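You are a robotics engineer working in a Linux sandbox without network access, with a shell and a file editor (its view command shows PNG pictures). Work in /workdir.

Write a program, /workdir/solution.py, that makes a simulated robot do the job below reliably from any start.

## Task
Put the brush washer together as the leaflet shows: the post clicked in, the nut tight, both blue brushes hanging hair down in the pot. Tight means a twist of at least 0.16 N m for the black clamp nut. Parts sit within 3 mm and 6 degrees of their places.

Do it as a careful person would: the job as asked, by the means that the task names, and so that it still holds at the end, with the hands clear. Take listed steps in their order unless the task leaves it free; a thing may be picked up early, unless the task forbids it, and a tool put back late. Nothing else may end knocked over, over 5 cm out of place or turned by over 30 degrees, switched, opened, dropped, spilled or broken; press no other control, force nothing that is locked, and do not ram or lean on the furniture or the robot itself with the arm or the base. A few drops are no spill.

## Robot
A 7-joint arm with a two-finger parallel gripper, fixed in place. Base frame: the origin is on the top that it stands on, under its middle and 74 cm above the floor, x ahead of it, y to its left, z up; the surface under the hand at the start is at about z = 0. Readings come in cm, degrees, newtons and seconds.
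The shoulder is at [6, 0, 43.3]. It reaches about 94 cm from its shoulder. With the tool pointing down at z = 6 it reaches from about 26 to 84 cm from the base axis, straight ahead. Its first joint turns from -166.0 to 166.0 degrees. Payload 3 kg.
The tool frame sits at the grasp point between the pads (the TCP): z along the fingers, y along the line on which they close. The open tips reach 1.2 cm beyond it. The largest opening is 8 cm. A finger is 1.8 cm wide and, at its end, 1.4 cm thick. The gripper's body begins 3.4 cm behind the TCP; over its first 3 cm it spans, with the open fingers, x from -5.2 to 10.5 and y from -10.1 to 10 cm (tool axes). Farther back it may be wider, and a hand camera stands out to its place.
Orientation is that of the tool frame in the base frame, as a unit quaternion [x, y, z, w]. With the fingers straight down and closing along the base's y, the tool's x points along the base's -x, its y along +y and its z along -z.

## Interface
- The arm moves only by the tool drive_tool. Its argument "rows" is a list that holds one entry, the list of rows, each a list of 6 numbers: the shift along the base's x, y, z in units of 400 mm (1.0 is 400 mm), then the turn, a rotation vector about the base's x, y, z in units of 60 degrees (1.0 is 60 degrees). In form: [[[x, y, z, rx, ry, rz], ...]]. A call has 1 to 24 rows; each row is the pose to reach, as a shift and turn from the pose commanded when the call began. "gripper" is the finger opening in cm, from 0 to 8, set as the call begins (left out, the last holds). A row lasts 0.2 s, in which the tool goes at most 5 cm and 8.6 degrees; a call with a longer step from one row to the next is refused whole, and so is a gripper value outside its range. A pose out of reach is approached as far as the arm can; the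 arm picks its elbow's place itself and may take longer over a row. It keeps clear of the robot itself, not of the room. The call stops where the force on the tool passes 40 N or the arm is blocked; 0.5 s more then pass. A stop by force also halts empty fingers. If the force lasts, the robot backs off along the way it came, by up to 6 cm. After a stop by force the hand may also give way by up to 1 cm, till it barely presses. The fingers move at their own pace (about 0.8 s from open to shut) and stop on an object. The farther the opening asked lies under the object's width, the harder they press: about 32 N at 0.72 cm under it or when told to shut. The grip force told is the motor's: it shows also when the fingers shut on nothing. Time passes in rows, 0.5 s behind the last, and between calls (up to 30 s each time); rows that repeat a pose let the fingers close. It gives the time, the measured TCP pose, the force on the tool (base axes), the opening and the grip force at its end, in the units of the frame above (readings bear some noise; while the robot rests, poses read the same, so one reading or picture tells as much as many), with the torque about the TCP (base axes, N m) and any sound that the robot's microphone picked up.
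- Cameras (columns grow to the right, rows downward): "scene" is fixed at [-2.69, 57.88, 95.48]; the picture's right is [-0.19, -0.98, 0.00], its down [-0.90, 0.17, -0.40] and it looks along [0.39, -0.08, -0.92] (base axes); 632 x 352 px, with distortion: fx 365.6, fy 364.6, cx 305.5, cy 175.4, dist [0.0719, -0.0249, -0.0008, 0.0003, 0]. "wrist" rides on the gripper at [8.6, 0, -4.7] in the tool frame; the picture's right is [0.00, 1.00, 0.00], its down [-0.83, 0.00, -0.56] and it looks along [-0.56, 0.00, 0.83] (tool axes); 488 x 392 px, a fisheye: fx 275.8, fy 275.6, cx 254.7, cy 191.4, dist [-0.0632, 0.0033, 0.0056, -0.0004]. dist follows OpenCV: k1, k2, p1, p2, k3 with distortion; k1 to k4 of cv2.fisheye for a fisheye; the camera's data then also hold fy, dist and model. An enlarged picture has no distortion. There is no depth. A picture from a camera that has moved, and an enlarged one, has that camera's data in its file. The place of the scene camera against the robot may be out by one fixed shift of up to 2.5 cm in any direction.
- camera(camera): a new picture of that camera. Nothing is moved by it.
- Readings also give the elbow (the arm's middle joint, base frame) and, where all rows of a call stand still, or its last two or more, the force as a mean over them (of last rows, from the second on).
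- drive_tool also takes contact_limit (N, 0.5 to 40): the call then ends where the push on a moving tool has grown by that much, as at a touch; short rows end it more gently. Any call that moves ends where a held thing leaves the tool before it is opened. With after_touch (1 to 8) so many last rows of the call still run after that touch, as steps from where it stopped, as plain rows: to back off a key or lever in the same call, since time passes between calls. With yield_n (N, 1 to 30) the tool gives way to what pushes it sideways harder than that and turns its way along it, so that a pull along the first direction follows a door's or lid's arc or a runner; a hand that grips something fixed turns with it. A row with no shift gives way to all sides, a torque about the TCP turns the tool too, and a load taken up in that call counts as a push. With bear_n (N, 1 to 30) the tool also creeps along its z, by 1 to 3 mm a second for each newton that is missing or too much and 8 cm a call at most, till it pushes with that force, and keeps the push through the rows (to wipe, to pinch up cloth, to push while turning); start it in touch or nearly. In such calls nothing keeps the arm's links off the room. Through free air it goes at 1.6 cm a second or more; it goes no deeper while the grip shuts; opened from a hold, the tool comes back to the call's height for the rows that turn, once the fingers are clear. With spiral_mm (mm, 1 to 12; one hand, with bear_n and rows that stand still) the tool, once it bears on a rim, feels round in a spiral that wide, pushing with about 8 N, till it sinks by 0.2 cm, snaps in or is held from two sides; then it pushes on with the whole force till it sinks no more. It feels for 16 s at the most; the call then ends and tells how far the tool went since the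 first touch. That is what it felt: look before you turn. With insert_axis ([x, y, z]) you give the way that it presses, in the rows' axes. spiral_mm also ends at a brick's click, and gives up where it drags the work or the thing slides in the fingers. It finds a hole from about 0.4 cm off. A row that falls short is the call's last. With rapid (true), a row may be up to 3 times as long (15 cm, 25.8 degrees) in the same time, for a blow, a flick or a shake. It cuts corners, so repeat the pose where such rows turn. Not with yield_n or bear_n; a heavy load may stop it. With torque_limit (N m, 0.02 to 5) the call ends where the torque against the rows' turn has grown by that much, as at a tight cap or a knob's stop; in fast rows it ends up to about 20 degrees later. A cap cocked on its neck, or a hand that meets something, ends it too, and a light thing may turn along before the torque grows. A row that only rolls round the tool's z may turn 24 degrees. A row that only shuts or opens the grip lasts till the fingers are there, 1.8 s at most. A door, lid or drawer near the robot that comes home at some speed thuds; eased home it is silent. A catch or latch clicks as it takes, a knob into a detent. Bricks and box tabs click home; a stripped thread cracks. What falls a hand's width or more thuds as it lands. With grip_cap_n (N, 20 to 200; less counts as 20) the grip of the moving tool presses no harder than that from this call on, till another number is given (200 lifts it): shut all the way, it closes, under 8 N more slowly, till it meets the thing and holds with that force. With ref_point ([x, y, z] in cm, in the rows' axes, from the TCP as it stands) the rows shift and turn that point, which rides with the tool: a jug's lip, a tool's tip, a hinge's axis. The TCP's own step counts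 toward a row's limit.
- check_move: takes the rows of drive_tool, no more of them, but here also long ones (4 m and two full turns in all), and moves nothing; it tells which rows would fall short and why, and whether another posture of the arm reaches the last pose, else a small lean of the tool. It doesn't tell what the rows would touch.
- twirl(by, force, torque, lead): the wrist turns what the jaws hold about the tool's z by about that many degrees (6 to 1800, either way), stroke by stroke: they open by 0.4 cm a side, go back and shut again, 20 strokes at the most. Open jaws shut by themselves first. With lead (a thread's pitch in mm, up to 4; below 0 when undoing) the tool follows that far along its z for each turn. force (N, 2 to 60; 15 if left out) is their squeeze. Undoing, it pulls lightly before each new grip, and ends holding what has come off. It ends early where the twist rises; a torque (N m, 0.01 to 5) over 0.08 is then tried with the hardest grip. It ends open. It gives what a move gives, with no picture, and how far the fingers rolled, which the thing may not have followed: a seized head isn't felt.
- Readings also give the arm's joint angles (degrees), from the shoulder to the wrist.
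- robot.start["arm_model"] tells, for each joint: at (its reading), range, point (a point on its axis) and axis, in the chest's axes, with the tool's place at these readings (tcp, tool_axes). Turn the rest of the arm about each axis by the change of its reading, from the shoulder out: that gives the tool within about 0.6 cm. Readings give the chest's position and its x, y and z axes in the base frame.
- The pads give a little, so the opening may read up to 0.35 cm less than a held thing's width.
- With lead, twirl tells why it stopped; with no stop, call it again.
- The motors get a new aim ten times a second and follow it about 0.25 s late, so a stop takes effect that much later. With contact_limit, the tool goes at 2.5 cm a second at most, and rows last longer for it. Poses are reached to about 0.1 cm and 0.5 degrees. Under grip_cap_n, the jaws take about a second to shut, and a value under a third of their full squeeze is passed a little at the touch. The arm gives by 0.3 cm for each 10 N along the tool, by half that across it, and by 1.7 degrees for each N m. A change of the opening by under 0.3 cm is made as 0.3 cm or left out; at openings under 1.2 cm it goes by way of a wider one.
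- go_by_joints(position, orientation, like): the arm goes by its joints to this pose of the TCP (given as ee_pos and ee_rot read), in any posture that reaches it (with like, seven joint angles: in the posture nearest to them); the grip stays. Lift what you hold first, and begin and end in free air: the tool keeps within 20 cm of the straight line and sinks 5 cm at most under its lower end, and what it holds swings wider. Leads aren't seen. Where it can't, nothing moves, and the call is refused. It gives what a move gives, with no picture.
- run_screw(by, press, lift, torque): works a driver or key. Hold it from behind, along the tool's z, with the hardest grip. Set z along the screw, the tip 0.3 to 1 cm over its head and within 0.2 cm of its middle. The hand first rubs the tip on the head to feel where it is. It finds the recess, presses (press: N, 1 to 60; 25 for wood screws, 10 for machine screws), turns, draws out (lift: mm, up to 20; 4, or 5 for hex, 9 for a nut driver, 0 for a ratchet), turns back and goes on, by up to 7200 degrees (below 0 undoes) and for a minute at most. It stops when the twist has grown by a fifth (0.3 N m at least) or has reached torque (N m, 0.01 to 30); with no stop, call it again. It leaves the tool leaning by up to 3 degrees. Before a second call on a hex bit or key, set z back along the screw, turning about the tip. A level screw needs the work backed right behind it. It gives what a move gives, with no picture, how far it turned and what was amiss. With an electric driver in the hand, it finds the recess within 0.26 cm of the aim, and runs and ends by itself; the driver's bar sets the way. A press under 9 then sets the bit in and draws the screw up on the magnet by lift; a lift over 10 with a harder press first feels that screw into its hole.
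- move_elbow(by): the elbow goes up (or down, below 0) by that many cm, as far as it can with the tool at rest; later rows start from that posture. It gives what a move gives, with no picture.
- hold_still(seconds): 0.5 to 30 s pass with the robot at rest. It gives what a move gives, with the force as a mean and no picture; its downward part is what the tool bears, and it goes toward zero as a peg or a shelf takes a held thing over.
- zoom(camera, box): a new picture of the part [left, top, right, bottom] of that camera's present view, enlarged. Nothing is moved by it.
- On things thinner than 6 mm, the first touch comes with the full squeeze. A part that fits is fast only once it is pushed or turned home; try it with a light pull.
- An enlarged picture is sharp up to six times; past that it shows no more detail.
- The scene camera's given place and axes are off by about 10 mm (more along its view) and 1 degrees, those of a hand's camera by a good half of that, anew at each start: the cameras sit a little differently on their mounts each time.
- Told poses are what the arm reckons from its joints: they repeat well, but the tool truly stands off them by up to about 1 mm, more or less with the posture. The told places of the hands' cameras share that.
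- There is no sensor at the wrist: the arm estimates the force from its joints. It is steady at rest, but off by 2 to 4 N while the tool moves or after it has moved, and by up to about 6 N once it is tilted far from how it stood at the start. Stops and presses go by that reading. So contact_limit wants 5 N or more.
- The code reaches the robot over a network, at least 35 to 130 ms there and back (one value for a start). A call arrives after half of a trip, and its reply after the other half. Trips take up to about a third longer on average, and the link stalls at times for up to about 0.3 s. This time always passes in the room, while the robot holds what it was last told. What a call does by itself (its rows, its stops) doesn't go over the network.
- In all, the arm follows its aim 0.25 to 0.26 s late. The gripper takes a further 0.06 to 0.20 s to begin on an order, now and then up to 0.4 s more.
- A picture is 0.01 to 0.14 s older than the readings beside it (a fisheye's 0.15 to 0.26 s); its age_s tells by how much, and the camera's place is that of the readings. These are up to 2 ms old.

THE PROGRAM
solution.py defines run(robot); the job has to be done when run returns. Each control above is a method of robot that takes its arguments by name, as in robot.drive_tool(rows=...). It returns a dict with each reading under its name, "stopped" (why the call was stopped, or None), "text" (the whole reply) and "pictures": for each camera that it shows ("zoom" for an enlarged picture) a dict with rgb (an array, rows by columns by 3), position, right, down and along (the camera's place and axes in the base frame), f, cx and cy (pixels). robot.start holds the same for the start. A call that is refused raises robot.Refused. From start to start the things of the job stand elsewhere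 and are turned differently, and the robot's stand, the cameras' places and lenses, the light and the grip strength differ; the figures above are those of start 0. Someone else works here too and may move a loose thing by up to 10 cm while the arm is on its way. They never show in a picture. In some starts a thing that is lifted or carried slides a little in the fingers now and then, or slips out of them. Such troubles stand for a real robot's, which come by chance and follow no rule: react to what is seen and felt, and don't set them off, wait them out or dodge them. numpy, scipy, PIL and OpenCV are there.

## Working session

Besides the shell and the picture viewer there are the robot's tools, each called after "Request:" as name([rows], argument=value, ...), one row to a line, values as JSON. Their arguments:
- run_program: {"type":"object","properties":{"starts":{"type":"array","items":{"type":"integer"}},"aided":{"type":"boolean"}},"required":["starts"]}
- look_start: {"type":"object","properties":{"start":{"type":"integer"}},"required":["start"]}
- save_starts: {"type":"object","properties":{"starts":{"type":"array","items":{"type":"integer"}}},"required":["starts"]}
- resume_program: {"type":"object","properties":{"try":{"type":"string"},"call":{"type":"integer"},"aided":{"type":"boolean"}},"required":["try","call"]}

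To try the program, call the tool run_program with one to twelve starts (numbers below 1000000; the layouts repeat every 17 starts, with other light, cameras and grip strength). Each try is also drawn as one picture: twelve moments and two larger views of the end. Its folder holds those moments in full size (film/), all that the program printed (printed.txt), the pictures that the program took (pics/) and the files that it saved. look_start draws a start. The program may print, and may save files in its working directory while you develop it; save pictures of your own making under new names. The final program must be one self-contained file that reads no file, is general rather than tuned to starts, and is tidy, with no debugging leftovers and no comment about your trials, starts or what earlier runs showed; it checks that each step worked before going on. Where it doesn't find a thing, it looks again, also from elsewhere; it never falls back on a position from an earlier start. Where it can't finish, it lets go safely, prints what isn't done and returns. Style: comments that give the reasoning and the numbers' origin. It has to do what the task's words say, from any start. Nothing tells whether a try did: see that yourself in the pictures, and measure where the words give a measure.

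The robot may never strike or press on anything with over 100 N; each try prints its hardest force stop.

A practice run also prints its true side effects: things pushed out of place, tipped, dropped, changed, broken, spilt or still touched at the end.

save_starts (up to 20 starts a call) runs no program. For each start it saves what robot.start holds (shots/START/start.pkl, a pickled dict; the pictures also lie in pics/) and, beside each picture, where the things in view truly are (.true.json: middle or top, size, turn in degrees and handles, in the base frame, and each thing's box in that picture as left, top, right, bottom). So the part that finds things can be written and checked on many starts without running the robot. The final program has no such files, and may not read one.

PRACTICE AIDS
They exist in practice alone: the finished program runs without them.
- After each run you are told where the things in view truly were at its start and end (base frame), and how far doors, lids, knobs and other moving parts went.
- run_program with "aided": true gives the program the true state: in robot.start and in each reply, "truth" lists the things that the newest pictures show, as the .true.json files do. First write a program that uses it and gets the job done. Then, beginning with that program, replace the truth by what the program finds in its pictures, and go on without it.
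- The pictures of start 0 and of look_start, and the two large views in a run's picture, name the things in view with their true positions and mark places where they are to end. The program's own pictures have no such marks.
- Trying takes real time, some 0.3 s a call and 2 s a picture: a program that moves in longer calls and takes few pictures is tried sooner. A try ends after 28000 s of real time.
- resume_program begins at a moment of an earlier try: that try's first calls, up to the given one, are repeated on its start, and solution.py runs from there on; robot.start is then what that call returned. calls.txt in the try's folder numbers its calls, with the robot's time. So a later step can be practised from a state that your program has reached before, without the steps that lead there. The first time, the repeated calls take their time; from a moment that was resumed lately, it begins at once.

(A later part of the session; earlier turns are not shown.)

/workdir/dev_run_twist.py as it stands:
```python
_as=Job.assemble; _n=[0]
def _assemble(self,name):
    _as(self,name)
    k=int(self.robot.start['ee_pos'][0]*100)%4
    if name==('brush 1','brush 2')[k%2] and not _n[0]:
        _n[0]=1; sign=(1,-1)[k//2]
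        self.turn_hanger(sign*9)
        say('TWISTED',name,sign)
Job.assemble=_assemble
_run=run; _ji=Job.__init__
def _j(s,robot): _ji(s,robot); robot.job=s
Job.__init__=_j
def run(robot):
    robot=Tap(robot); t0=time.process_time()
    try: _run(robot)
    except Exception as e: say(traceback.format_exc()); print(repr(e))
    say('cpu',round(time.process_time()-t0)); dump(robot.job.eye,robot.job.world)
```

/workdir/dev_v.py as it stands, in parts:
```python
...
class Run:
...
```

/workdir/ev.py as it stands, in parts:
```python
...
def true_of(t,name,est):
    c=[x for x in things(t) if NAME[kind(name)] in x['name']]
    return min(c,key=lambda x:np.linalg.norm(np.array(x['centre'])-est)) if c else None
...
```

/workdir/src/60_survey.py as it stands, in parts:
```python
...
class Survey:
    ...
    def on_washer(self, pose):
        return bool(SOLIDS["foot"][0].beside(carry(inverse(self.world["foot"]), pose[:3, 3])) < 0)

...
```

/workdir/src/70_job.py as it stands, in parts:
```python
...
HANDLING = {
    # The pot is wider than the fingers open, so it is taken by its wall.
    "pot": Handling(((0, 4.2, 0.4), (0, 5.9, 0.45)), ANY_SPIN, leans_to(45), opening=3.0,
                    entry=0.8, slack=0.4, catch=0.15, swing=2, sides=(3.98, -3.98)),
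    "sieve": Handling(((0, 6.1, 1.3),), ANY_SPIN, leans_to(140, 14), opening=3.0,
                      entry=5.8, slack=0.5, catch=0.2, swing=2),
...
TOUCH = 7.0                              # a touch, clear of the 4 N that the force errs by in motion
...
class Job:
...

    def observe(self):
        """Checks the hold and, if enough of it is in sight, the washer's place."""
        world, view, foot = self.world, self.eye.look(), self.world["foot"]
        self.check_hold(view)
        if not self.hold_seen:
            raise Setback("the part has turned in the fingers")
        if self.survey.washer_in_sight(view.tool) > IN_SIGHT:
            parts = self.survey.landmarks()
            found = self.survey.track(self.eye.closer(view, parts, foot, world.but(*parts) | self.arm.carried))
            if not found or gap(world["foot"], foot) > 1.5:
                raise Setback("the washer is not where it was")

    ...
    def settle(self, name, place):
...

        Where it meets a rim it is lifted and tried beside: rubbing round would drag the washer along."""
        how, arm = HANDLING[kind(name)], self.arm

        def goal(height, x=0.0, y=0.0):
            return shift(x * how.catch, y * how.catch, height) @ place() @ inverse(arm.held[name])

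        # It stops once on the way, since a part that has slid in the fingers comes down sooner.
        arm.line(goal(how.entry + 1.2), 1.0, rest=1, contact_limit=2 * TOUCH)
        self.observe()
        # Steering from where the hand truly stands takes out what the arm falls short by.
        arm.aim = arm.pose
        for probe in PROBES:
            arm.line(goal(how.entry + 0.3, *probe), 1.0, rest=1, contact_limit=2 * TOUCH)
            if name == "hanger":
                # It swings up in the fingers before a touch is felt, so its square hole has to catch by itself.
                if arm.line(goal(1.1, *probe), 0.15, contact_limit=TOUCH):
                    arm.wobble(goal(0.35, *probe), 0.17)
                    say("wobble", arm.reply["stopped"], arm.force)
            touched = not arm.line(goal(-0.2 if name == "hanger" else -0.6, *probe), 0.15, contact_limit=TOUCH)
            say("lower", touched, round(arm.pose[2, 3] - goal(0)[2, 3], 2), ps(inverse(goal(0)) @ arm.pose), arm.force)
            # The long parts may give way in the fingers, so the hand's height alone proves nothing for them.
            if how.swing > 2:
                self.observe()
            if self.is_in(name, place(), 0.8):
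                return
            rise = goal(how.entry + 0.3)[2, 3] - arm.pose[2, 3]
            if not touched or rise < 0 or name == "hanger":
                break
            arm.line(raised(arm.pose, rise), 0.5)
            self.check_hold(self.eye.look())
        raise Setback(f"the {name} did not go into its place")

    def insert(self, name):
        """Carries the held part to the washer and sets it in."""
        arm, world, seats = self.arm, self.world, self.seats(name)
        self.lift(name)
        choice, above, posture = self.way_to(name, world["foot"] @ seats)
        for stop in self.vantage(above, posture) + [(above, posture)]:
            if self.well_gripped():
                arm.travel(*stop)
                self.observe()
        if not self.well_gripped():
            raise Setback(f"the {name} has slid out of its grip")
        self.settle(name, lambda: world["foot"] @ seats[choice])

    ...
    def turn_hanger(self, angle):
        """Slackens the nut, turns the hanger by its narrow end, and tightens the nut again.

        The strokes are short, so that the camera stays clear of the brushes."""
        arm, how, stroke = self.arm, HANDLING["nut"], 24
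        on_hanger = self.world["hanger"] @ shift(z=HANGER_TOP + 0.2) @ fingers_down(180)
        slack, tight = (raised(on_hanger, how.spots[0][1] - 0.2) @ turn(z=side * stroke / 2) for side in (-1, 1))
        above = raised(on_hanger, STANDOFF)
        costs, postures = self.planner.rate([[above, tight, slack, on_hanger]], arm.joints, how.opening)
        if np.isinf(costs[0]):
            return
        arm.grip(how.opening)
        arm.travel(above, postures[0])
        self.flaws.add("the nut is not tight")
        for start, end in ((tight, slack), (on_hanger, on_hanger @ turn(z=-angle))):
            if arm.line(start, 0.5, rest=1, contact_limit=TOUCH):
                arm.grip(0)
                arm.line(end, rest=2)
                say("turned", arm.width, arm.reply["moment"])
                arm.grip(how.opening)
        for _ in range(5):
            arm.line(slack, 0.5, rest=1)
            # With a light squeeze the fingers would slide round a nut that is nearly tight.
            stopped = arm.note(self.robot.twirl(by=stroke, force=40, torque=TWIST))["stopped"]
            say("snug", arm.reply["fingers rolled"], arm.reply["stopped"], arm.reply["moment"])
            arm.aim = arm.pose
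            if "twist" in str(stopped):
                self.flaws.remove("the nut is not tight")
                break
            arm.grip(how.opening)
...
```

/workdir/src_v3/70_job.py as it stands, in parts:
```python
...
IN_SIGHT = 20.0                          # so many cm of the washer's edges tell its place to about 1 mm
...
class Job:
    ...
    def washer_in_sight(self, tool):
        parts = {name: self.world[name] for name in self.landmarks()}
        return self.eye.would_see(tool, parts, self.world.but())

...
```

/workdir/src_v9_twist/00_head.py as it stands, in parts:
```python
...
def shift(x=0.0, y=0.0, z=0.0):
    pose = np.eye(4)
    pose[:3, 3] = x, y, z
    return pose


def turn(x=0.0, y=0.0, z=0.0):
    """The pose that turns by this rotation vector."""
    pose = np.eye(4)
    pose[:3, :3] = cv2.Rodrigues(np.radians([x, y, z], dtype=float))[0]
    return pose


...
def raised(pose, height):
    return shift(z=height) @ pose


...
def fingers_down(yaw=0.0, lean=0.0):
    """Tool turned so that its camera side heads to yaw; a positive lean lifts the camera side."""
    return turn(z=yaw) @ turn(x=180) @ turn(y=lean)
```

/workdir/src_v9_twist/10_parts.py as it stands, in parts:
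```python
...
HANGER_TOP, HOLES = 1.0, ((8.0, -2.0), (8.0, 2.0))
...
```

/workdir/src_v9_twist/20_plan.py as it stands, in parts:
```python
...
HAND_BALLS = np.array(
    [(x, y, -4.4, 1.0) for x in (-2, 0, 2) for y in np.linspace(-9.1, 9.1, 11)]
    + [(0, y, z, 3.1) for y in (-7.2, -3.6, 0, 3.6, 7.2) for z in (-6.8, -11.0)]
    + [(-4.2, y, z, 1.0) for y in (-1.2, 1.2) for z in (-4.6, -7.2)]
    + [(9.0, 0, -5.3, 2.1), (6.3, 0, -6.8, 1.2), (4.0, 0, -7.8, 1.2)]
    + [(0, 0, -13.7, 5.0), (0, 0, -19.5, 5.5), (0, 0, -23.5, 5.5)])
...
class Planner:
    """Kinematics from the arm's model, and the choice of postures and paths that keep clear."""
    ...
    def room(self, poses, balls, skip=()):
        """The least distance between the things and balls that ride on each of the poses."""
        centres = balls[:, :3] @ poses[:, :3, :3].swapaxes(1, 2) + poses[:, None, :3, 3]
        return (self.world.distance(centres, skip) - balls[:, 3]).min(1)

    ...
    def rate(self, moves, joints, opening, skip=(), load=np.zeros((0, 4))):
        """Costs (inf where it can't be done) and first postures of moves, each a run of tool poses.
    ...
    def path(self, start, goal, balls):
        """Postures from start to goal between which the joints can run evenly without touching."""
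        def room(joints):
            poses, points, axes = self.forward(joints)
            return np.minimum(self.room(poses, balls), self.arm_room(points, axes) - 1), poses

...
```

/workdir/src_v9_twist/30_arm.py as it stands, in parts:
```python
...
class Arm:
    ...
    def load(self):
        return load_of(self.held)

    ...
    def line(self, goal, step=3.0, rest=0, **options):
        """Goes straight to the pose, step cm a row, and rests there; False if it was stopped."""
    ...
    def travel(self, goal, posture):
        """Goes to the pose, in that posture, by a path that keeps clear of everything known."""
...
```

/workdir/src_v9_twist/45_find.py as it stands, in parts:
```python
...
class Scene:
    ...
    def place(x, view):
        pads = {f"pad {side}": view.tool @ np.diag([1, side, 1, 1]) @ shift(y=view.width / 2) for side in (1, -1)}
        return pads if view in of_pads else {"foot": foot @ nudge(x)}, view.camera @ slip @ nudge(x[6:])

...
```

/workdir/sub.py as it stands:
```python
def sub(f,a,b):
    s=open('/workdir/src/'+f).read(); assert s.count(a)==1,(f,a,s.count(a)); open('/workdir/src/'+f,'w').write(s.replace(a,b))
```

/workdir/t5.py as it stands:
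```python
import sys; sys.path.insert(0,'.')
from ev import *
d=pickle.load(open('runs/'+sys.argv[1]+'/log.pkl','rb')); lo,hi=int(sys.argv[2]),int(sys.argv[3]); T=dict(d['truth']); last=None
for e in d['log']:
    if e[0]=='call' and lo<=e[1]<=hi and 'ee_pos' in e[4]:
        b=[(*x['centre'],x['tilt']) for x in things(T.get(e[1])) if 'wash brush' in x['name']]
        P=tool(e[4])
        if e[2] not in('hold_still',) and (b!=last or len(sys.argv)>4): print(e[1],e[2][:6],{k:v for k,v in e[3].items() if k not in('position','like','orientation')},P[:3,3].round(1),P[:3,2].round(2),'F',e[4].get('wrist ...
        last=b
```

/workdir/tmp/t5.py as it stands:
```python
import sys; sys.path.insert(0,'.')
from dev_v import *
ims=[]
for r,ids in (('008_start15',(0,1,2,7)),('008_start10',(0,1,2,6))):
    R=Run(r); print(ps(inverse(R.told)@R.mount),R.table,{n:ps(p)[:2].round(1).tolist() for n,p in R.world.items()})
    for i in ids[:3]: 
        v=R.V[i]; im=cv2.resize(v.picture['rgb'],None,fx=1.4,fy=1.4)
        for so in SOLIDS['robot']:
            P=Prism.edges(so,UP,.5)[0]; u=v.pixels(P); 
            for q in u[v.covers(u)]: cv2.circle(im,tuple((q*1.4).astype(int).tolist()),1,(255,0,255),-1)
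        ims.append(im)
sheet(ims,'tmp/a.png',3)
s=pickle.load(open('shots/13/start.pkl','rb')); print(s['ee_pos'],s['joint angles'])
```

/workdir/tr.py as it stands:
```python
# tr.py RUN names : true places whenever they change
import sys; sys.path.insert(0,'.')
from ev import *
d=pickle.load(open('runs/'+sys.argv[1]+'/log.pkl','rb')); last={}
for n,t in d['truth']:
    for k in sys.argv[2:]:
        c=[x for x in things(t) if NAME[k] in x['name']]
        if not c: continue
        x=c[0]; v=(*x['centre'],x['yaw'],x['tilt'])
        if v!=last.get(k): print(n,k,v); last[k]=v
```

```bash
cd /workdir && python t5.py 047_start611 470 490 all | cut -c1-200; echo; python t5.py 045_start600 464 472 all | cut -c1-200; grep -n "^48[0-9]\|^ *48[0-9]" runs/047_start611/calls.txt | cut -c1-160; ls runs/047_start611/film; grep -n "HAND_BALLS" -B1 -A10 src/20_plan.py | head -50
```

```text
472 drive_ {'contact_limit': 14.0} [57.1 26.2 23.5] [ 0.31 -0.86 -0.41] F [-1.1, -0.6, 3.2]  [(57.5, 24.8, 21.4, 1), (70.9, 39.9, 1.6, 90)]
473 drive_ {'contact_limit': 7.0} [57.1 26.2 19.9] [ 0.32 -0.86 -0.41] F [-1.1, 0.7, 4.6]  [(57.5, 24.8, 17.9, 1), (70.9, 39.9, 1.6, 90)]
474 drive_ {'contact_limit': 7.0} [57.1 26.2 16.4] [ 0.31 -0.86 -0.41] F [-3.2, 1.0, 4.3]  [(57.5, 24.8, 14.3, 1), (70.9, 39.9, 1.6, 90)]
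475 drive_ {'contact_limit': 7.0} [57.  26.2 14.8] [ 0.32 -0.86 -0.41] F [-1.6, 0.6, 6.4]  [(57.5, 24.8, 12.8, 1), (70.9, 39.9, 1.6, 90)]
479 drive_ {'gripper': 3.0} [57.  26.2 14.8] [ 0.32 -0.86 -0.41] F [-1.5, 0.5, 5.7]  [(57.5, 24.8, 12.8, 0), (70.9, 39.9, 1.6, 90)]
480 drive_ {} [54.2 33.9 18.6] [ 0.32 -0.86 -0.41] F [-0.8, 0.6, 4.4]  [(57.5, 24.8, 12.8, 0), (70.9, 39.9, 1.6, 90)]
481 drive_ {'gripper': 5.0} [54.2 33.9 18.6] [ 0.31 -0.86 -0.41] F [-1.1, 0.3, 4.4]  [(57.5, 24.8, 12.8, 0), (70.9, 39.9, 1.6, 90)]
482 go_by_ {} [54.7 29.4 23.9] [ 0.   -0.75 -0.66] F [-0.9, 1.5, 2.4]  [(57.5, 24.8, 12.8, 0), (70.9, 39.9, 1.6, 90)]
483 go_by_ {} [55.2 25.3 33.3] [-0.17 -0.52 -0.84] F [-0.9, -0.5, 1.5]  [(57.5, 24.8, 12.8, 0), (70.9, 39.9, 1.6, 90)]
484 go_by_ {} [56.5 20.1 24.6] [-0.16 -0.25 -0.96] F [-1.6, 0.6, -0.5]  [(57.5, 24.8, 12.8, 0), (70.9, 39.9, 1.6, 90)]
485 go_by_ {} [56.2 16.7 22.1] [ 0.  0. -1.] F [-0.9, -1.2, -0.5]  [(57.5, 24.8, 12.8, 0), (70.9, 39.9, 1.6, 90)]
486 drive_ {'contact_limit': 7.0} [56.2 16.8 14.4] [ 0.  0. -1.] F [-1.1, -1.9, -1.8]  [(57.5, 24.8, 12.8, 0), (70.9, 39.9, 1.6, 90)]
487 drive_ {'gripper': 0} [56.2 16.7 14.4] [ 0.  0. -1.] F [-1.4, -2.4, -0.6] thud [(74.0, 30.7, 0.7, 90), (70.9, 39.9, 1.6, 90)]
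488 drive_ {} [56.2 16.8 14.4] [ 0. -0. -1.] F [-1.4, -1.6, 0.4]  [(74.0, 30.7, 0.7, 90), (70.9, 39.9, 1.6, 90)]
489 drive_ {'gripper': 5.0} [56.2 16.8 14.4] [ 0. -0. -1.] F [-1.2, -1.2, 0.5]  [(74.0, 30.7, 0.7, 90), (70.9, 39.9, 1.6, 90)]
490 drive_ {'contact_limit': 7.0} [56.2 16.8 13. ] [ 0. -0. -1.] F [-0.4, 0.6, -0.2]  [(74.0, 30.7, 0.7, 90), (70.9, 39.9, 1.6, 90)]

464 go_by_ {} [52.2 26.1 22. ] [ 0.  0. -1.] F [-1.2, -0.7, 2.4]  [(47.1, 19.6, 12.8, 0), (44.7, 22.6, 12.8, 0)]
465 drive_ {'contact_limit': 7.0} [52.2 26.1 13. ] [ 0.  0. -1.] F [-0.6, -0.3, 1.6]  [(47.1, 19.6, 12.8, 0), (44.7, 22.6, 12.8, 0)]
466 drive_ {'gripper': 0} [52.2 26.1 13. ] [ 0.  0. -1.] F [-0.7, -0.4, 1.7]  [(47.1, 19.6, 12.8, 0), (44.7, 22.6, 12.8, 0)]
467 drive_ {} [52.1 26.4 13.1] [ 0.    0.01 -1.  ] F [-1.0, 8.3, 1.5]  [(47.2, 19.3, 12.8, 1), (44.7, 22.3, 12.9, 1)]
468 drive_ {'gripper': 5.0} [52.1 26.5 13. ] [ 0.  0. -1.] F [0.4, -0.5, 0.9]  [(47.1, 19.4, 12.8, 0), (44.6, 22.4, 12.8, 0)]
469 drive_ {} [52.2 26.  14.4] [ 0.01  0.   -1.  ] F [-0.1, -0.6, -1.1]  [(47.1, 19.4, 12.8, 0), (44.6, 22.4, 12.8, 0)]
470 twirl {'by': 24, 'force': 40, 'torque': 0.3} [52.5 26.1 14.5] [ 0. -0. -1.] F [-1.1, -0.4, -0.9] thud [(41.0, -14.5, 0.7, 90), (45.0, 21.7, 12.7, 1)]
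471 drive_ {} [52.4 26.1 23.5] [ 0. -0. -1.] F [-0.3, -1.7, 0.8]  [(41.0, -14.5, 0.7, 90), (45.0, 21.7, 12.7, 1)]
472 go_by_ {} [53.6 22.6 30.6] [-0.34 -0.   -0.94] F [-1.4, 1.3, 1.5]  [(41.0, -14.5, 0.7, 90), (45.0, 21.7, 12.7, 1)]
480:480 809.1 s drive_tool
481:481 810.4 s drive_tool
482:482 812.9 s go_by_joints
483:483 814.7 s go_by_joints
484:484 816.7 s go_by_joints
485:485 818.6 s go_by_joints
486:486 822.6 s drive_tool
487:487 824.2 s drive_tool
488:488 826.0 s drive_tool
489:489 827.2 s drive_tool
00_0s.png
01_38s.png
02_119s.png
03_174s.png
04_245s.png
05_358s.png
06_650s.png
07_894s.png
08_1105s.png
09_1293s.png
10_1598s.png
11_1856s.png
6-# The hand as balls in the tool frame: body, the block on its back, camera and stalk, flange, wrist.
7:HAND_BALLS = np.array(
8-    [(x, y, -4.4, 1.0) for x in (-2, 0, 2) for y in np.linspace(-9.1, 9.1, 11)]
9-    + [(0, y, z, 3.1) for y in (-7.2, -3.6, 0, 3.6, 7.2) for z in (-6.8, -11.0)]
10-    + [(-4.2, y, z, 1.0) for y in (-1.2, 1.2) for z in (-4.6, -7.2)]
11-    + [(9.0, 0, -5.3, 2.1), (6.3, 0, -6.8, 1.2), (4.0, 0, -7.8, 1.2)]
12-    + [(0, 0, -13.7, 5.0), (0, 0, -19.5, 5.5), (0, 0, -23.5, 5.5)])
13-HAND_MARGIN, ARM_MARGIN = 0.5, 1.5       # least room; the elbow's place is less certain than the hand's
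14-CEILING = 62.0                           # higher up, near the first joint's axis, the arm swings round as it likes
15-
16-
17-def finger_balls(opening):
--
101-        flat = moves.reshape(-1, 4, 4)
102:        room = self.room(flat, HAND_BALLS) - HAND_MARGIN
103-        fingers = self.room(flat, np.r_[finger_balls(opening), load], skip)
104-        room = np.minimum(room, np.where(fingers > 0, 1.5 + fingers, -1)).reshape(count, steps).min(1)
105-        costs, postures = np.full(count, np.inf), np.zeros((count, 7))
106-        free = np.flatnonzero(room > 0)
107-        if not len(free):
108-            return costs, postures
109-
110-        # Seeds: the wrist straight or rolled to either side, the last joint at either side of its middle.
111-        seeds = np.array([(0, 0.3, 0, 2.1, roll, 0.6 + 0.3 * abs(roll), last)
112-                          for roll in (0, 1.3, -1.3) for last in (-2.4, -0.8, 0.8)])
```

```bash
cd /workdir && python ev.py 047_start611 385-450 foot lower plan | cut -c1-150; cat > t6.py <<'E'
import sys; sys.path.insert(0,'.')
from ev import *
rows=[]
for r in sorted(glob.glob('runs/02[67]*')+glob.glob('runs/03[24]*')+glob.glob('runs/04[4-7]*')):
    try: d=pickle.load(open(r+'/log.pkl','rb'))
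    except Exception: continue
    T=dict(d['truth']); t=None
    for e in d['log']:
        if e[0]=='call': n=e[1]; t=T.get(n,t) if T.get(n) and true_of(T[n],'foot',0) else t
        if e[0]=='measure' and 'foot' in e[2] and len(e[1])<=2 and t and e[8][1]>.55:
            x=true_of(t,'foot',0); cam=d['views'][e[1][0]][1]@d['mount']; p=e[8][0]
            rows.append((np.linalg.norm((cam-p)[:3,3]),np.linalg.norm(p[:2,3]-x['centre'][:2]),e[8][1],np.linalg.norm(e[3][:2,3]-x['centre'][:2]),r[5:],e[1][0]))
A=np.array([r[:4] for r in rows])
for lo,hi in ((0,20),(20,24),(24,28),(28,32),(32,60)):
    m=(A[:,0]>=lo)&(A[:,0]<hi); print(lo,hi,m.sum(),'rms',np.sqrt((A[m,1]**2).mean()).round(2),'>0.25:',(A[m,1]>.25).sum())
for r in rows:
    if r[1]>.27: print(np.round(r[:4],2),r[4:])
E
python t6.py
```

```text
# 047_start611 table -0.05
389 v138 foot 0.88 [-0.02 0.0 -0.03 0.0 0.0 -0.37]  F(0.08 -0.11 -0.43)
389 v138 plan brush 1 [] [] 
389 v138 plan brush 1 [1.9] [[0.0 0.15 1.6 69.28 69.28 -69.28]] 
415 v146 foot 0.84 [0.03 -0.19 0.06 0.0 0.0 -0.16]  H(-0.11 0.01 -0.22) t90 F(0.26 -0.06 -0.59)
419 v146 lower True 0.49 [0.04 0.04 -0.49 -0.05 -0.25 -0.02] [-1.  -2.5  1.2]  H(-0.05 0.01 -0.21) t90 F(0.26 -0.06 -0.59)
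422 v148 foot 0.72 [-0.14 -0.26 0.09 -0.0 0.0 -0.85]  F(0.54 -0.16 -1.44)
424 v148 plan brush 1 [4.5] [[-0.0 0.93 1.6 87.26 87.26 -55.59]] 
447 v155 foot 0.73 [-0.2 0.63 0.1 -0.0 -0.0 0.44]  H(-0.11 0.05 -0.12) t0 F(-0.07 -0.42 -1.00)
0 20 144 rms 0.11 >0.25: 0
20 24 228 rms 0.11 >0.25: 2
24 28 205 rms 0.13 >0.25: 10
28 32 70 rms 0.11 >0.25: 1
32 60 63 rms 0.2 >0.25: 11
[27.15  0.31  0.8   0.29] ('044_start606', 101)
[25.44  0.31  0.79  0.31] ('044_start606', 104)
[36.27  0.28  0.79  0.15] ('044_start611', 128)
[37.51  0.28  0.85  0.17] ('045_start611', 124)
[35.24  0.58  0.66  0.28] ('045_start611', 126)
[37.67  0.37  0.89  0.58] ('045_start611', 155)
[27.14  0.29  0.78  0.26] ('046_start606', 101)
[25.45  0.3   0.77  0.29] ('046_start606', 104)
[38.87  0.29  0.81  0.34] ('046_start606', 139)
[27.21  0.29  0.79  0.27] ('047_start606', 122)
[25.5   0.29  0.8   0.29] ('047_start606', 125)
[35.26  0.3   0.86  0.27] ('047_start606', 207)
[35.12  0.56  0.72  0.27] ('047_start611', 147)
[20.16  0.43  0.73  0.56] ('047_start611', 154)
```

```bash
cd /workdir && cat > t4.py <<'E'
from sub import sub
J='70_job.py'
sub(J,'''    def observe(self):
        """Checks the hold and, if enough of it is in sight, the washer's place."""
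''','''    def observe(self, place):
        """Checks the hold and, if the part's place is on the washer and enough of that is in sight, the washer."""
''')
sub(J,'''        if self.survey.washer_in_sight(view.tool) > IN_SIGHT:
''','''        if self.survey.on_washer(place) and self.survey.washer_in_sight(view.tool) > IN_SIGHT:
''')
sub(J,'''contact_limit=2 * TOUCH)
        self.observe()
''','''contact_limit=2 * TOUCH)
        self.observe(place())
''')
sub(J,'''            if how.swing > 2:
                self.observe()
''','''            if how.swing > 2:
                self.observe(place())
''')
sub(J,'''                arm.travel(*stop)
                self.observe()
''','''                arm.travel(*stop)
                self.observe(world["foot"])
''')
sub(J,'''        The strokes are short, so that the camera stays clear of the brushes."""
        arm, how, stroke = self.arm, HANDLING["nut"], 24
''','''        The strokes get past the nut's lobes, and are short enough to keep the camera off the brushes."""
        arm, how, stroke = self.arm, HANDLING["nut"], 50
''')
sub(J,'''        for _ in range(5):
            arm.line(slack''','''        for _ in range(4):
            arm.line(slack''')
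E
python t4.py && grep -n "observe(" src/*.py && cat > t7.py <<'E'
import sys; sys.path.insert(0,'.')
from ev import *
seen=set()
for r in sorted(glob.glob('runs/02[67]*')):
    s=int(r.split('start')[1])
    if s%17 in seen: continue
    seen.add(s%17); R=Run(r.split('/')[-1])
    st=pickle.load(open(sorted(glob.glob('shots/*/start.pkl'))[0],'rb')) if not glob.glob(f'shots/{s%17}/start.pkl') else pickle.load(open(f'shots/{s%17}/start.pkl','rb'))
    P=Planner(st,R.w); world=R.w; stroke=50; how=HANDLING['nut']
    on_hanger = world["hanger"] @ shift(z=HANGER_TOP + 0.2) @ fingers_down(180)
    slack, tight = (raised(on_hanger, how.spots[0][1] - 0.2) @ turn(z=side * stroke / 2) for side in (-1, 1))
    c,_=P.rate([[raised(on_hanger,9),tight,slack,on_hanger]],np.radians(st['joint angles']),how.opening)
    print(s%17,c.round(1),P.room(np.array([tight,slack]),HAND_BALLS).round(1),end=' | ')
E
python t7.py; sh mk.sh dev_run_twist.py
```

```text
src/70_job.py:208:    def observe(self, place):
src/70_job.py:338:        self.observe(place())
src/70_job.py:352:                self.observe(place())
src/70_job.py:370:                self.observe(world["foot"])
13 [1.5] [2.4 2.6] | 14 [5.5] [2.4 2.5] | 15 [1.2] [2.5 2.6] | 16 [1.2] [2.4 2.6] | 0 [1.2] [2.5 2.5] | 1 [inf] [2.5 2.5] | 2 [1.] [2.5 2.5] | 3 [inf] [2.5 2.5] | 4 [1.1] [2.5 2.6] | 5 [2.] [2.5 2.5] | 6 [1.1] [2.5 2.6] | 7 [1.8] [2.5 2.5] | 8 [1.5] [2.6 2.5] | 9 [0.9] [2.5 2.6] | 10 [1.3] [2.5 2.4] | 11 [1.1] [2.6 2.6] | 12 [inf] [2.6 2.5] | 
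```

Request:
run_program(starts=[611,606,609], aided=true)

```text
start 611: the program ran to its end; ended at 1819 s after 1134 calls; force stops 1, the hardest at 46 N; side effects: bw brush0 on the floor; picture: runs/048_start611/film.png
truly, at the start (base frame, cm): brush washer foot middle [55.5, 22.2, 0.9], turned 97.0 degrees; steel rinsing pot middle [54.1, 41.5, 3.0], turned 26.0 degrees; rinsing sieve middle [87.6, 23.1, 3.5], turned 155.0 degrees; red brush hanger middle [30.4, 37.8, 0.5], turned -37.0 degrees; blue wash brush middle [70.9, 35.1, 1.6], turned 90.0 degrees; blue wash brush middle [70.9, 39.9, 1.6], turned 90.0 degrees; square washer post middle [39.3, 19.9, 7.3], turned -35.0 degrees; black clamp nut middle [30.1, 13.9, 0.7], turned -50.0 degrees; small peg block middle [39.3, 19.9, 1.0], turned -35.0 degrees
truly, at the end (base frame, cm): brush washer foot middle [55.7, 22.4, 0.9], turned 92.0 degrees; steel rinsing pot middle [55.8, 39.3, 3.0], turned 52.0 degrees; rinsing sieve middle [55.7, 39.5, 3.9], turned 3.0 degrees; red brush hanger middle [55.6, 21.0, 12.3], turned 94.0 degrees; blue wash brush middle [165.0, 67.4, -73.3], turned -68.0 degrees; blue wash brush middle [57.3, 24.9, 12.8], turned -62.0 degrees; square washer post middle [55.9, 16.9, 7.1], turned 2.0 degrees; black clamp nut middle [55.9, 16.9, 13.5], turned 170.0 degrees
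Setback: the pot is not between the fingers.
Setback: the post slipped out of the fingers.
Setback: the brush 1 does not sit as it should.
Setback: the brush 2 was not found.
Setback: the brush 2 was not found.
Setback: the brush 2 was not found.
Setback: the brush 2 was not found.
Setback: the brush 2 was not found.
Setback: the brush 2 was not found.
Setback: the brush 2 was not found.
Setback: the brush 2 was not found.
Setback: the brush 2 was not found.
Setback: the brush 2 was not found.
Not done: the brush 2 is not mounted.

start 606: the program ran to its end; ended at 1793 s after 1086 calls; force stops 0; side effects: bw brush1 on the floor; picture: runs/048_start606/film.png
truly, at the start (base frame, cm): brush washer foot middle [52.1, 17.9, 0.9], turned 82.0 degrees; steel rinsing pot middle [29.7, 9.4, 3.0], turned 115.0 degrees; rinsing sieve middle [45.3, 2.1, 3.5], turned -107.0 degrees; red brush hanger middle [77.0, 28.0, 0.5], turned -151.0 degrees; blue wash brush middle [48.9, -9.2, 1.6], turned -21.0 degrees; blue wash brush middle [53.4, -10.9, 1.6], turned -21.0 degrees; square washer post middle [59.0, 34.1, 7.3], turned -162.0 degrees; black clamp nut middle [72.8, 39.0, 0.7], turned 46.0 degrees; double brush rest middle [50.9, -10.6, 0.8], turned -111.0 degrees
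truly, at the end (base frame, cm): brush washer foot middle [52.1, 17.7, 0.9], turned 79.0 degrees; steel rinsing pot middle [52.7, 20.2, 4.0], turned -142.0 degrees; rinsing sieve middle [52.5, 20.1, 4.9], turned -117.0 degrees; red brush hanger middle [51.8, 16.3, 12.3], turned 80.0 degrees; blue wash brush middle [54.6, 19.8, 12.8], turned -101.0 degrees; square washer post middle [51.1, 12.3, 7.1], turned 169.0 degrees; black clamp nut middle [51.1, 12.3, 13.5], turned 26.0 degrees
Setback: the hanger is not between the fingers.
Setback: the brush 1 does not sit as it should.
Setback: the brush 2 was not found.
Setback: the brush 2 was not found.
Setback: the brush 2 was not found.
Setback: the brush 2 was not found.
Setback: the brush 2 was not found.
Setback: the brush 2 was not found.
Setback: the brush 2 was not found.
Setback: the brush 2 was not found.
Setback: the brush 2 was not found.
Setback: the brush 2 was not found.
Not done: the brush 2 is not mounted.

start 609: the program ran to its end; ended at 889 s after 573 calls; force stops 0; side effects: none; picture: runs/048_start609/film.png
truly, at the start (base frame, cm): brush washer foot middle [46.8, -25.2, 0.9], turned -159.0 degrees; steel rinsing pot middle [28.2, -10.7, 3.0], turned -41.0 degrees; rinsing sieve middle [24.8, -24.6, 3.5], turned 159.0 degrees; red brush hanger middle [74.6, -21.8, 0.5], turned -155.0 degrees; blue wash brush middle [20.4, -34.6, 1.6], turned -75.0 degrees; blue wash brush middle [21.7, -39.2, 1.6], turned -75.0 degrees; square washer post middle [50.0, -9.2, 7.3], turned 161.0 degrees; black clamp nut middle [61.1, -35.7, 0.7], turned -71.0 degrees; double brush rest middle [20.5, -37.0, 0.8], turned -165.0 degrees
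truly, at the end (base frame, cm): brush washer foot middle [46.8, -25.2, 0.9], turned -159.0 degrees; steel rinsing pot middle [44.6, -26.1, 4.0], turned 70.0 degrees; rinsing sieve middle [44.5, -26.1, 4.9], turned -179.0 degrees; red brush hanger middle [48.3, -24.9, 12.3], turned -156.0 degrees; blue wash brush middle [43.9, -24.8, 12.8], turned 24.0 degrees; blue wash brush middle [45.6, -28.3, 12.8], turned 24.0 degrees; square washer post middle [52.0, -23.2, 7.1], turned 111.0 degrees; black clamp nut middle [52.0, -23.2, 13.5], turned -54.0 degrees
Not done: the hanger is not square.
```

```bash
cd /workdir && python score.py '048*' | cut -c1-190; python ev.py "048_*" askew snug TWIST | cut -c1-90
```

```text
048_606 BAD  pot 0.13 sie 0.09 pos 0.05 han 0.03 nut 0.07 y1 b 0.06 b 212.77/90 1793s cpu 401 | the hanger is not between the fingers ; the brush 1 does not sit as it should ; the brush 2 wa
048_609 BAD  pot 0.13 sie 0.03 pos 0.08 han 0.27 nut 0.10 y3 b 0.59 b 0.54 889s cpu 142 |  | 
048_611 BAD  pot 14.44 sie 14.64 pos 0.02 han 0.16 nut 0.05 y2 b 144.03/90 b 0.32 1819s cpu 403 | the pot is not between the fingers ; the post slipped out of the fingers ; the brush 1 does 
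# 048_start606 table -0.05
376 v140 askew -0.83 0.02 
438 v160 snug 50.0 None [0.13 -0.01 0.19] 
441 v160 snug 2.0 the twist at the wrist rose to the torque asked for [0.2 -0.06 0.14] 
442 v160 TWISTED brush 1 -1 
456 v166 askew -3.88 0.06 
469 v166 snug 50.0 None [0.14 -0.15 0.26] 
472 v166 snug 2.0 the twist at the wrist rose to the torque asked for [0.2 -0.2 0.27] 
487 v172 askew 3.01 0.12 
500 v172 snug 50.0 None [0.06 -0.31 0.23] 
503 v172 snug 11.0 the twist at the wrist rose to the torque asked for [0.08 -0.19 0.05] 
518 v178 askew -0.43 0.06 
652 v229 askew 0.55 0.07 
# 048_start609 table 0.01
318 v117 askew -0.22 0.08 
379 v134 snug 21.0 the twist at the wrist rose to the torque asked for [0.12 -0.04 -0.16] 
380 v134 TWISTED brush 1 1 
395 v140 askew 3.74 0.11 
408 v146 askew 3.76 0.1 
421 v152 askew 3.77 0.09 
434 v158 askew 3.73 0.06 
507 v187 askew 3.74 0.06 
520 v193 askew 3.73 0.07 
533 v199 askew 3.77 0.04 
546 v205 askew 3.71 0.06 
# 048_start611 table -0.05
417 v154 askew -0.91 0.07 
504 v173 snug 50.0 None [0.37 -0.09 0.02] 
507 v173 snug 50.0 None [0.31 -0.12 -0.09] 
510 v173 snug 21.0 the twist at the wrist rose to the torque asked for [0.3 -0.21 0.06] 
511 v173 TWISTED brush 1 1 
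523 v179 askew 2.0 0.02 
698 v237 askew 1.97 0.07 
```

```bash
cd /workdir && python t5.py 048_start611 486 530 all | cut -c1-190; python tr.py 048_start611 pot | tail -5; echo; python t5.py 048_start606 420 520 | cut -c1-190; python - <<'E'
import pickle
for s in (611,606):
    d=pickle.load(open(f'/workdir/runs/048_start{s}/log.pkl','rb'))
    for e in d['log']:
        if e[0]=='call' and (e[4].get('heard') or 'force' in str(e[4].get('stopped'))): print(s,e[1],e[2],e[4].get('heard'),e[4].get('stopped'),e[4].get('ee_pos'))
E
```

```text
488 drive_ {'gripper': 3.0} [56.8 26.2 14.9] [ 0.32 -0.86 -0.4 ] F [-1.6, 0.1, 3.6]  [(57.3, 24.7, 12.8, 0), (70.9, 39.9, 1.6, 90)]
489 drive_ {} [53.9 34.  18.5] [ 0.32 -0.86 -0.4 ] F [-0.4, -0.2, 2.3]  [(57.3, 24.7, 12.8, 0), (70.9, 39.9, 1.6, 90)]
490 drive_ {'gripper': 5.0} [53.9 34.  18.5] [ 0.32 -0.86 -0.4 ] F [-0.6, -0.2, 2.4]  [(57.3, 24.7, 12.8, 0), (70.9, 39.9, 1.6, 90)]
491 go_by_ {} [54.4 29.4 24. ] [ 0.01 -0.75 -0.66] F [-1.6, 1.6, 1.8]  [(57.3, 24.7, 12.8, 0), (70.9, 39.9, 1.6, 90)]
492 go_by_ {} [55.1 25.4 33.3] [-0.17 -0.53 -0.83] F [-1.3, 1.0, 1.8]  [(57.3, 24.7, 12.8, 0), (70.9, 39.9, 1.6, 90)]
493 go_by_ {} [55.6 21.  28.1] [-0.17 -0.24 -0.96] F [-0.8, -0.6, 1.6]  [(57.3, 24.7, 12.8, 0), (70.9, 39.9, 1.6, 90)]
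494 go_by_ {} [56.2 16.8 22. ] [-0.   -0.01 -1.  ] F [-1.1, -1.1, -0.3]  [(57.3, 24.7, 12.8, 0), (70.9, 39.9, 1.6, 90)]
495 drive_ {'contact_limit': 7.0} [56.2 16.7 14.4] [ 0. -0. -1.] F [-0.6, -1.0, 0.1]  [(57.3, 24.7, 12.8, 0), (70.9, 39.9, 1.6, 90)]
496 drive_ {'gripper': 0} [56.1 16.4 14.4] [ 0. -0. -1.] F [-3.5, -3.5, 0.4] thud, thud, thud [(127.7, 48.3, 0.6, 92), (70.9, 39.9, 1.6, 90)]
497 drive_ {} [56.3 16.4 14.4] [ 0. -0. -1.] F [4.0, -5.0, -1.0] thud, thud, thud [(165.0, 67.4, -73.3, 90), (70.9, 39.9, 1.6, 90)]
498 drive_ {'gripper': 5.0} [56.3 16.4 14.4] [ 0.   -0.01 -1.  ] F [-0.3, -0.9, -0.6]  [(165.0, 67.4, -73.3, 90), (70.9, 39.9, 1.6, 90)]
499 drive_ {'contact_limit': 7.0} [56.2 16.6 13.1] [ 0.01  0.   -1.  ] F [0.1, -2.9, -0.8]  [(165.0, 67.4, -73.3, 90), (70.9, 39.9, 1.6, 90)]
500 drive_ {'gripper': 0} [56.1 16.6 13.1] [ 0.01  0.   -1.  ] F [0.3, -3.3, -0.2]  [(165.0, 67.4, -73.3, 90), (70.9, 39.9, 1.6, 90)]
501 drive_ {} [56.2 16.4 13. ] [ 0.  0. -1.] F [1.4, -2.6, 0.1]  [(165.0, 67.4, -73.3, 90), (70.9, 39.9, 1.6, 90)]
502 drive_ {'gripper': 5.0} [56.2 16.6 13.1] [ 0.  0. -1.] F [-0.4, -0.8, -0.2]  [(165.0, 67.4, -73.3, 90), (70.9, 39.9, 1.6, 90)]
503 drive_ {} [56.1 16.5 14.4] [ 0. -0. -1.] F [-0.5, -1.2, -1.2]  [(165.0, 67.4, -73.3, 90), (70.9, 39.9, 1.6, 90)]
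504 twirl {'by': 50, 'force': 40, 'torque': 0.3} [56.  16.6 14.5] [-0. -0. -1.] F [-0.4, -1.0, 0.5]  [(165.0, 67.4, -73.3, 90), (70.9, 39.9, 1.6, 90)]
505 drive_ {'gripper': 5.0} [56.  16.6 14.4] [-0. -0. -1.] F [-0.3, -1.0, 0.6]  [(165.0, 67.4, -73.3, 90), (70.9, 39.9, 1.6, 90)]
506 drive_ {} [56.2 16.7 14.4] [ 0. -0. -1.] F [-0.6, -0.5, -0.7]  [(165.0, 67.4, -73.3, 90), (70.9, 39.9, 1.6, 90)]
507 twirl {'by': 50, 'force': 40, 'torque': 0.3} [56.  16.6 14.4] [ 0.  0. -1.] F [-0.8, -1.5, -1.3]  [(165.0, 67.4, -73.3, 90), (70.9, 39.9, 1.6, 90)]
508 drive_ {'gripper': 5.0} [56.  16.6 14.4] [ 0.  0. -1.] F [-0.8, -1.7, -1.3]  [(165.0, 67.4, -73.3, 90), (70.9, 39.9, 1.6, 90)]
509 drive_ {} [56.2 16.8 14.4] [-0.  0. -1.] F [-2.2, -1.2, -0.4]  [(165.0, 67.4, -73.3, 90), (70.9, 39.9, 1.6, 90)]
510 twirl {'by': 50, 'force': 40, 'torque': 0.3} [56.  16.8 14.3] [ 0. -0. -1.] F [-0.7, -0.6, 1.4]  [(165.0, 67.4, -73.3, 90), (70.9, 39.9, 1.6, 90)]
511 drive_ {} [56.  16.7 23.3] [ 0. -0. -1.] F [-0.9, -0.8, -1.1]  [(165.0, 67.4, -73.3, 90), (70.9, 39.9, 1.6, 90)]
512 go_by_ {} [53.1 18.  30.5] [ 0.17  0.3  -0.94] F [0.2, -1.7, -0.4]  [(165.0, 67.4, -73.3, 90), (70.9, 39.9, 1.6, 90)]
516 go_by_ {} [59.  18.7 30.4] [-0.29  0.17 -0.94] F [-1.0, -1.1, -1.4]  [(165.0, 67.4, -73.3, 90), (70.9, 39.9, 1.6, 90)]
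520 go_by_ {} [58.3 24.6 30.4] [-0.17 -0.3  -0.94] F [-0.9, -0.6, 0.8]  [(165.0, 67.4, -73.3, 90), (70.9, 39.9, 1.6, 90)]
524 go_by_ {} [61.4 26.7 30.6] [-0.3  -0.17 -0.94] F [-0.3, -0.4, 0.1]  [(165.0, 67.4, -73.3, 90), (70.9, 39.9, 1.6, 90)]
528 go_by_ {} [59.  21.1 30.6] [-0.17  0.29 -0.94] F [0.5, -0.3, -1.1]  [(165.0, 67.4, -73.3, 90), (70.9, 39.9, 1.6, 90)]
117 pot (55.3, 24.6, 5.9, 3.0, 1)
121 pot (55.3, 24.5, 5.0, 3.0, 1)
122 pot (55.3, 24.6, 4.0, 3.0, 0)
496 pot (55.8, 39.4, 3.0, 52.0, 0)
497 pot (55.8, 39.3, 3.0, 52.0, 0)

423 drive_ {'gripper': 3.0} [54.6 20.7 14.4] [-0.15 -0.95 -0.27] F [-0.3, 0.8, -3.6]  [(48.9, -9.2, 1.6, 90), (54.6, 20.0, 12.8, 0)]
431 drive_ {} [51.2 12.6 14.4] [-0. -0. -1.] F [-1.4, -1.1, -0.2]  [(48.9, -9.2, 1.6, 90), (54.5, 20.0, 12.8, 0)]
434 drive_ {'gripper': 0} [51.2 12.6 13. ] [-0. -0. -1.] F [-2.0, -1.1, 1.1]  [(48.9, -9.2, 1.6, 90), (54.6, 20.0, 12.8, 0)]
435 drive_ {} [51.  12.5 13. ] [-0.01 -0.   -1.  ] F [-4.8, -2.1, 1.5]  [(48.9, -9.2, 1.6, 90), (55.0, 19.8, 12.8, 0)]
436 drive_ {'gripper': 5.0} [51.  12.5 13. ] [-0.01 -0.   -1.  ] F [0.0, -0.1, -0.4]  [(48.9, -9.2, 1.6, 90), (54.9, 19.8, 12.8, 0)]
465 drive_ {'gripper': 0} [51.1 12.5 13.1] [ 0. -0. -1.] F [-2.0, -3.1, 1.5]  [(48.9, -9.2, 1.6, 90), (54.5, 20.0, 12.8, 0)]
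466 drive_ {} [51.1 12.4 13.1] [ 0. -0. -1.] F [1.4, -3.4, 0.1]  [(48.9, -9.2, 1.6, 90), (53.9, 20.2, 12.8, 0)]
497 drive_ {} [51.1 12.6 13.1] [-0.  0. -1.] F [-1.0, -1.0, -0.6]  [(48.9, -9.2, 1.6, 90), (54.7, 19.8, 12.8, 0)]
503 twirl {'by': 50, 'force': 40, 'torque': 0.3} [51.  12.5 14.3] [-0.  0. -1.] F [-0.4, -1.9, -0.1] thud, thud, thud [(48.9, -9.2, 1.6, 90), (102.3, 208.4, -73.3, 90)]
611 122 drive_tool None stopped in row 11: the force on the tool changed by as much as was asked; the commanded pose now lies on the row's line, as far along as the tool got [53.84, 20.94, 5.24]
611 172 drive_tool None stopped in row 20: the force on the tool changed by as much as was asked; the commanded pose now lies on the row's line, as far along as the tool got [55.37, 24.55, 7.42]
611 269 drive_tool None stopped in row 14: the force on the tool changed by as much as was asked; the commanded pose now lies on the row's line, as far along as the tool got [56.39, 16.7, 11.21]
611 275 drive_tool snap None [56.34, 16.68, 11.06]
611 384 drive_tool None stopped in row 5: the force on the tool changed by as much as was asked; the commanded pose now lies on the row's line, as far along as the tool got [56.21, 16.7, 15.14]
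611 446 drive_tool None stopped in row 11: the force on the tool changed by as much as was asked; the commanded pose now lies on the row's line, as far along as the tool got [29.33, 34.45, 1.29]
611 484 drive_tool None stopped in row 13: the force on the tool changed by as much as was asked; the commanded pose now lies on the row's line, as far along as the tool got [56.88, 26.28, 14.89]
611 496 drive_tool thud, thud, thud stopped in row 1: the force on the tool passed its limit at 46 N (the readings are from after the stop); the commanded pose is now the measured one [56.09, 16.42, 14.38]
611 497 drive_tool thud, thud, thud None [56.27, 16.4, 14.38]
611 631 drive_tool None stopped in row 10: the force on the tool changed by as much as was asked; the commanded pose now lies on the row's line, as far along as the tool got [27.17, 32.25, 1.44]
611 678 drive_tool None stopped in row 14: the force on the tool changed by as much as was asked; the commanded pose now lies on the row's line, as far along as the tool got [57.04, 26.02, 14.54]
606 72 drive_tool None stopped in row 11: the force on the tool changed by as much as was asked; the commanded pose now lies on the row's line, as far along as the tool got [49.27, 22.99, 4.98]
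606 121 drive_tool None stopped in row 21: the force on the tool changed by as much as was asked; the commanded pose now lies on the row's line, as far along as the tool got [52.31, 20.57, 7.4]
606 172 drive_tool None stopped in row 13: the force on the tool changed by as much as was asked; the commanded pose now lies on the row's line, as far along as the tool got [51.25, 12.55, 11.1]
606 176 drive_tool snap None [51.22, 12.54, 10.97]
606 341 drive_tool None stopped in row 8: the force on the tool changed by as much as was asked; the commanded pose now lies on the row's line, as far along as the tool got [51.15, 12.52, 14.82]
606 418 drive_tool None stopped in row 15: the force on the tool changed by as much as was asked; the commanded pose now lies on the row's line, as far along as the tool got [54.55, 20.68, 14.45]
606 503 twirl thud, thud, thud the twist at the wrist rose to the torque asked for [51.01, 12.48, 14.27]
606 631 drive_tool None stopped in row 14: the force on the tool changed by as much as was asked; the commanded pose now lies on the row's line, as far along as the tool got [54.56, 20.23, 14.41]
```

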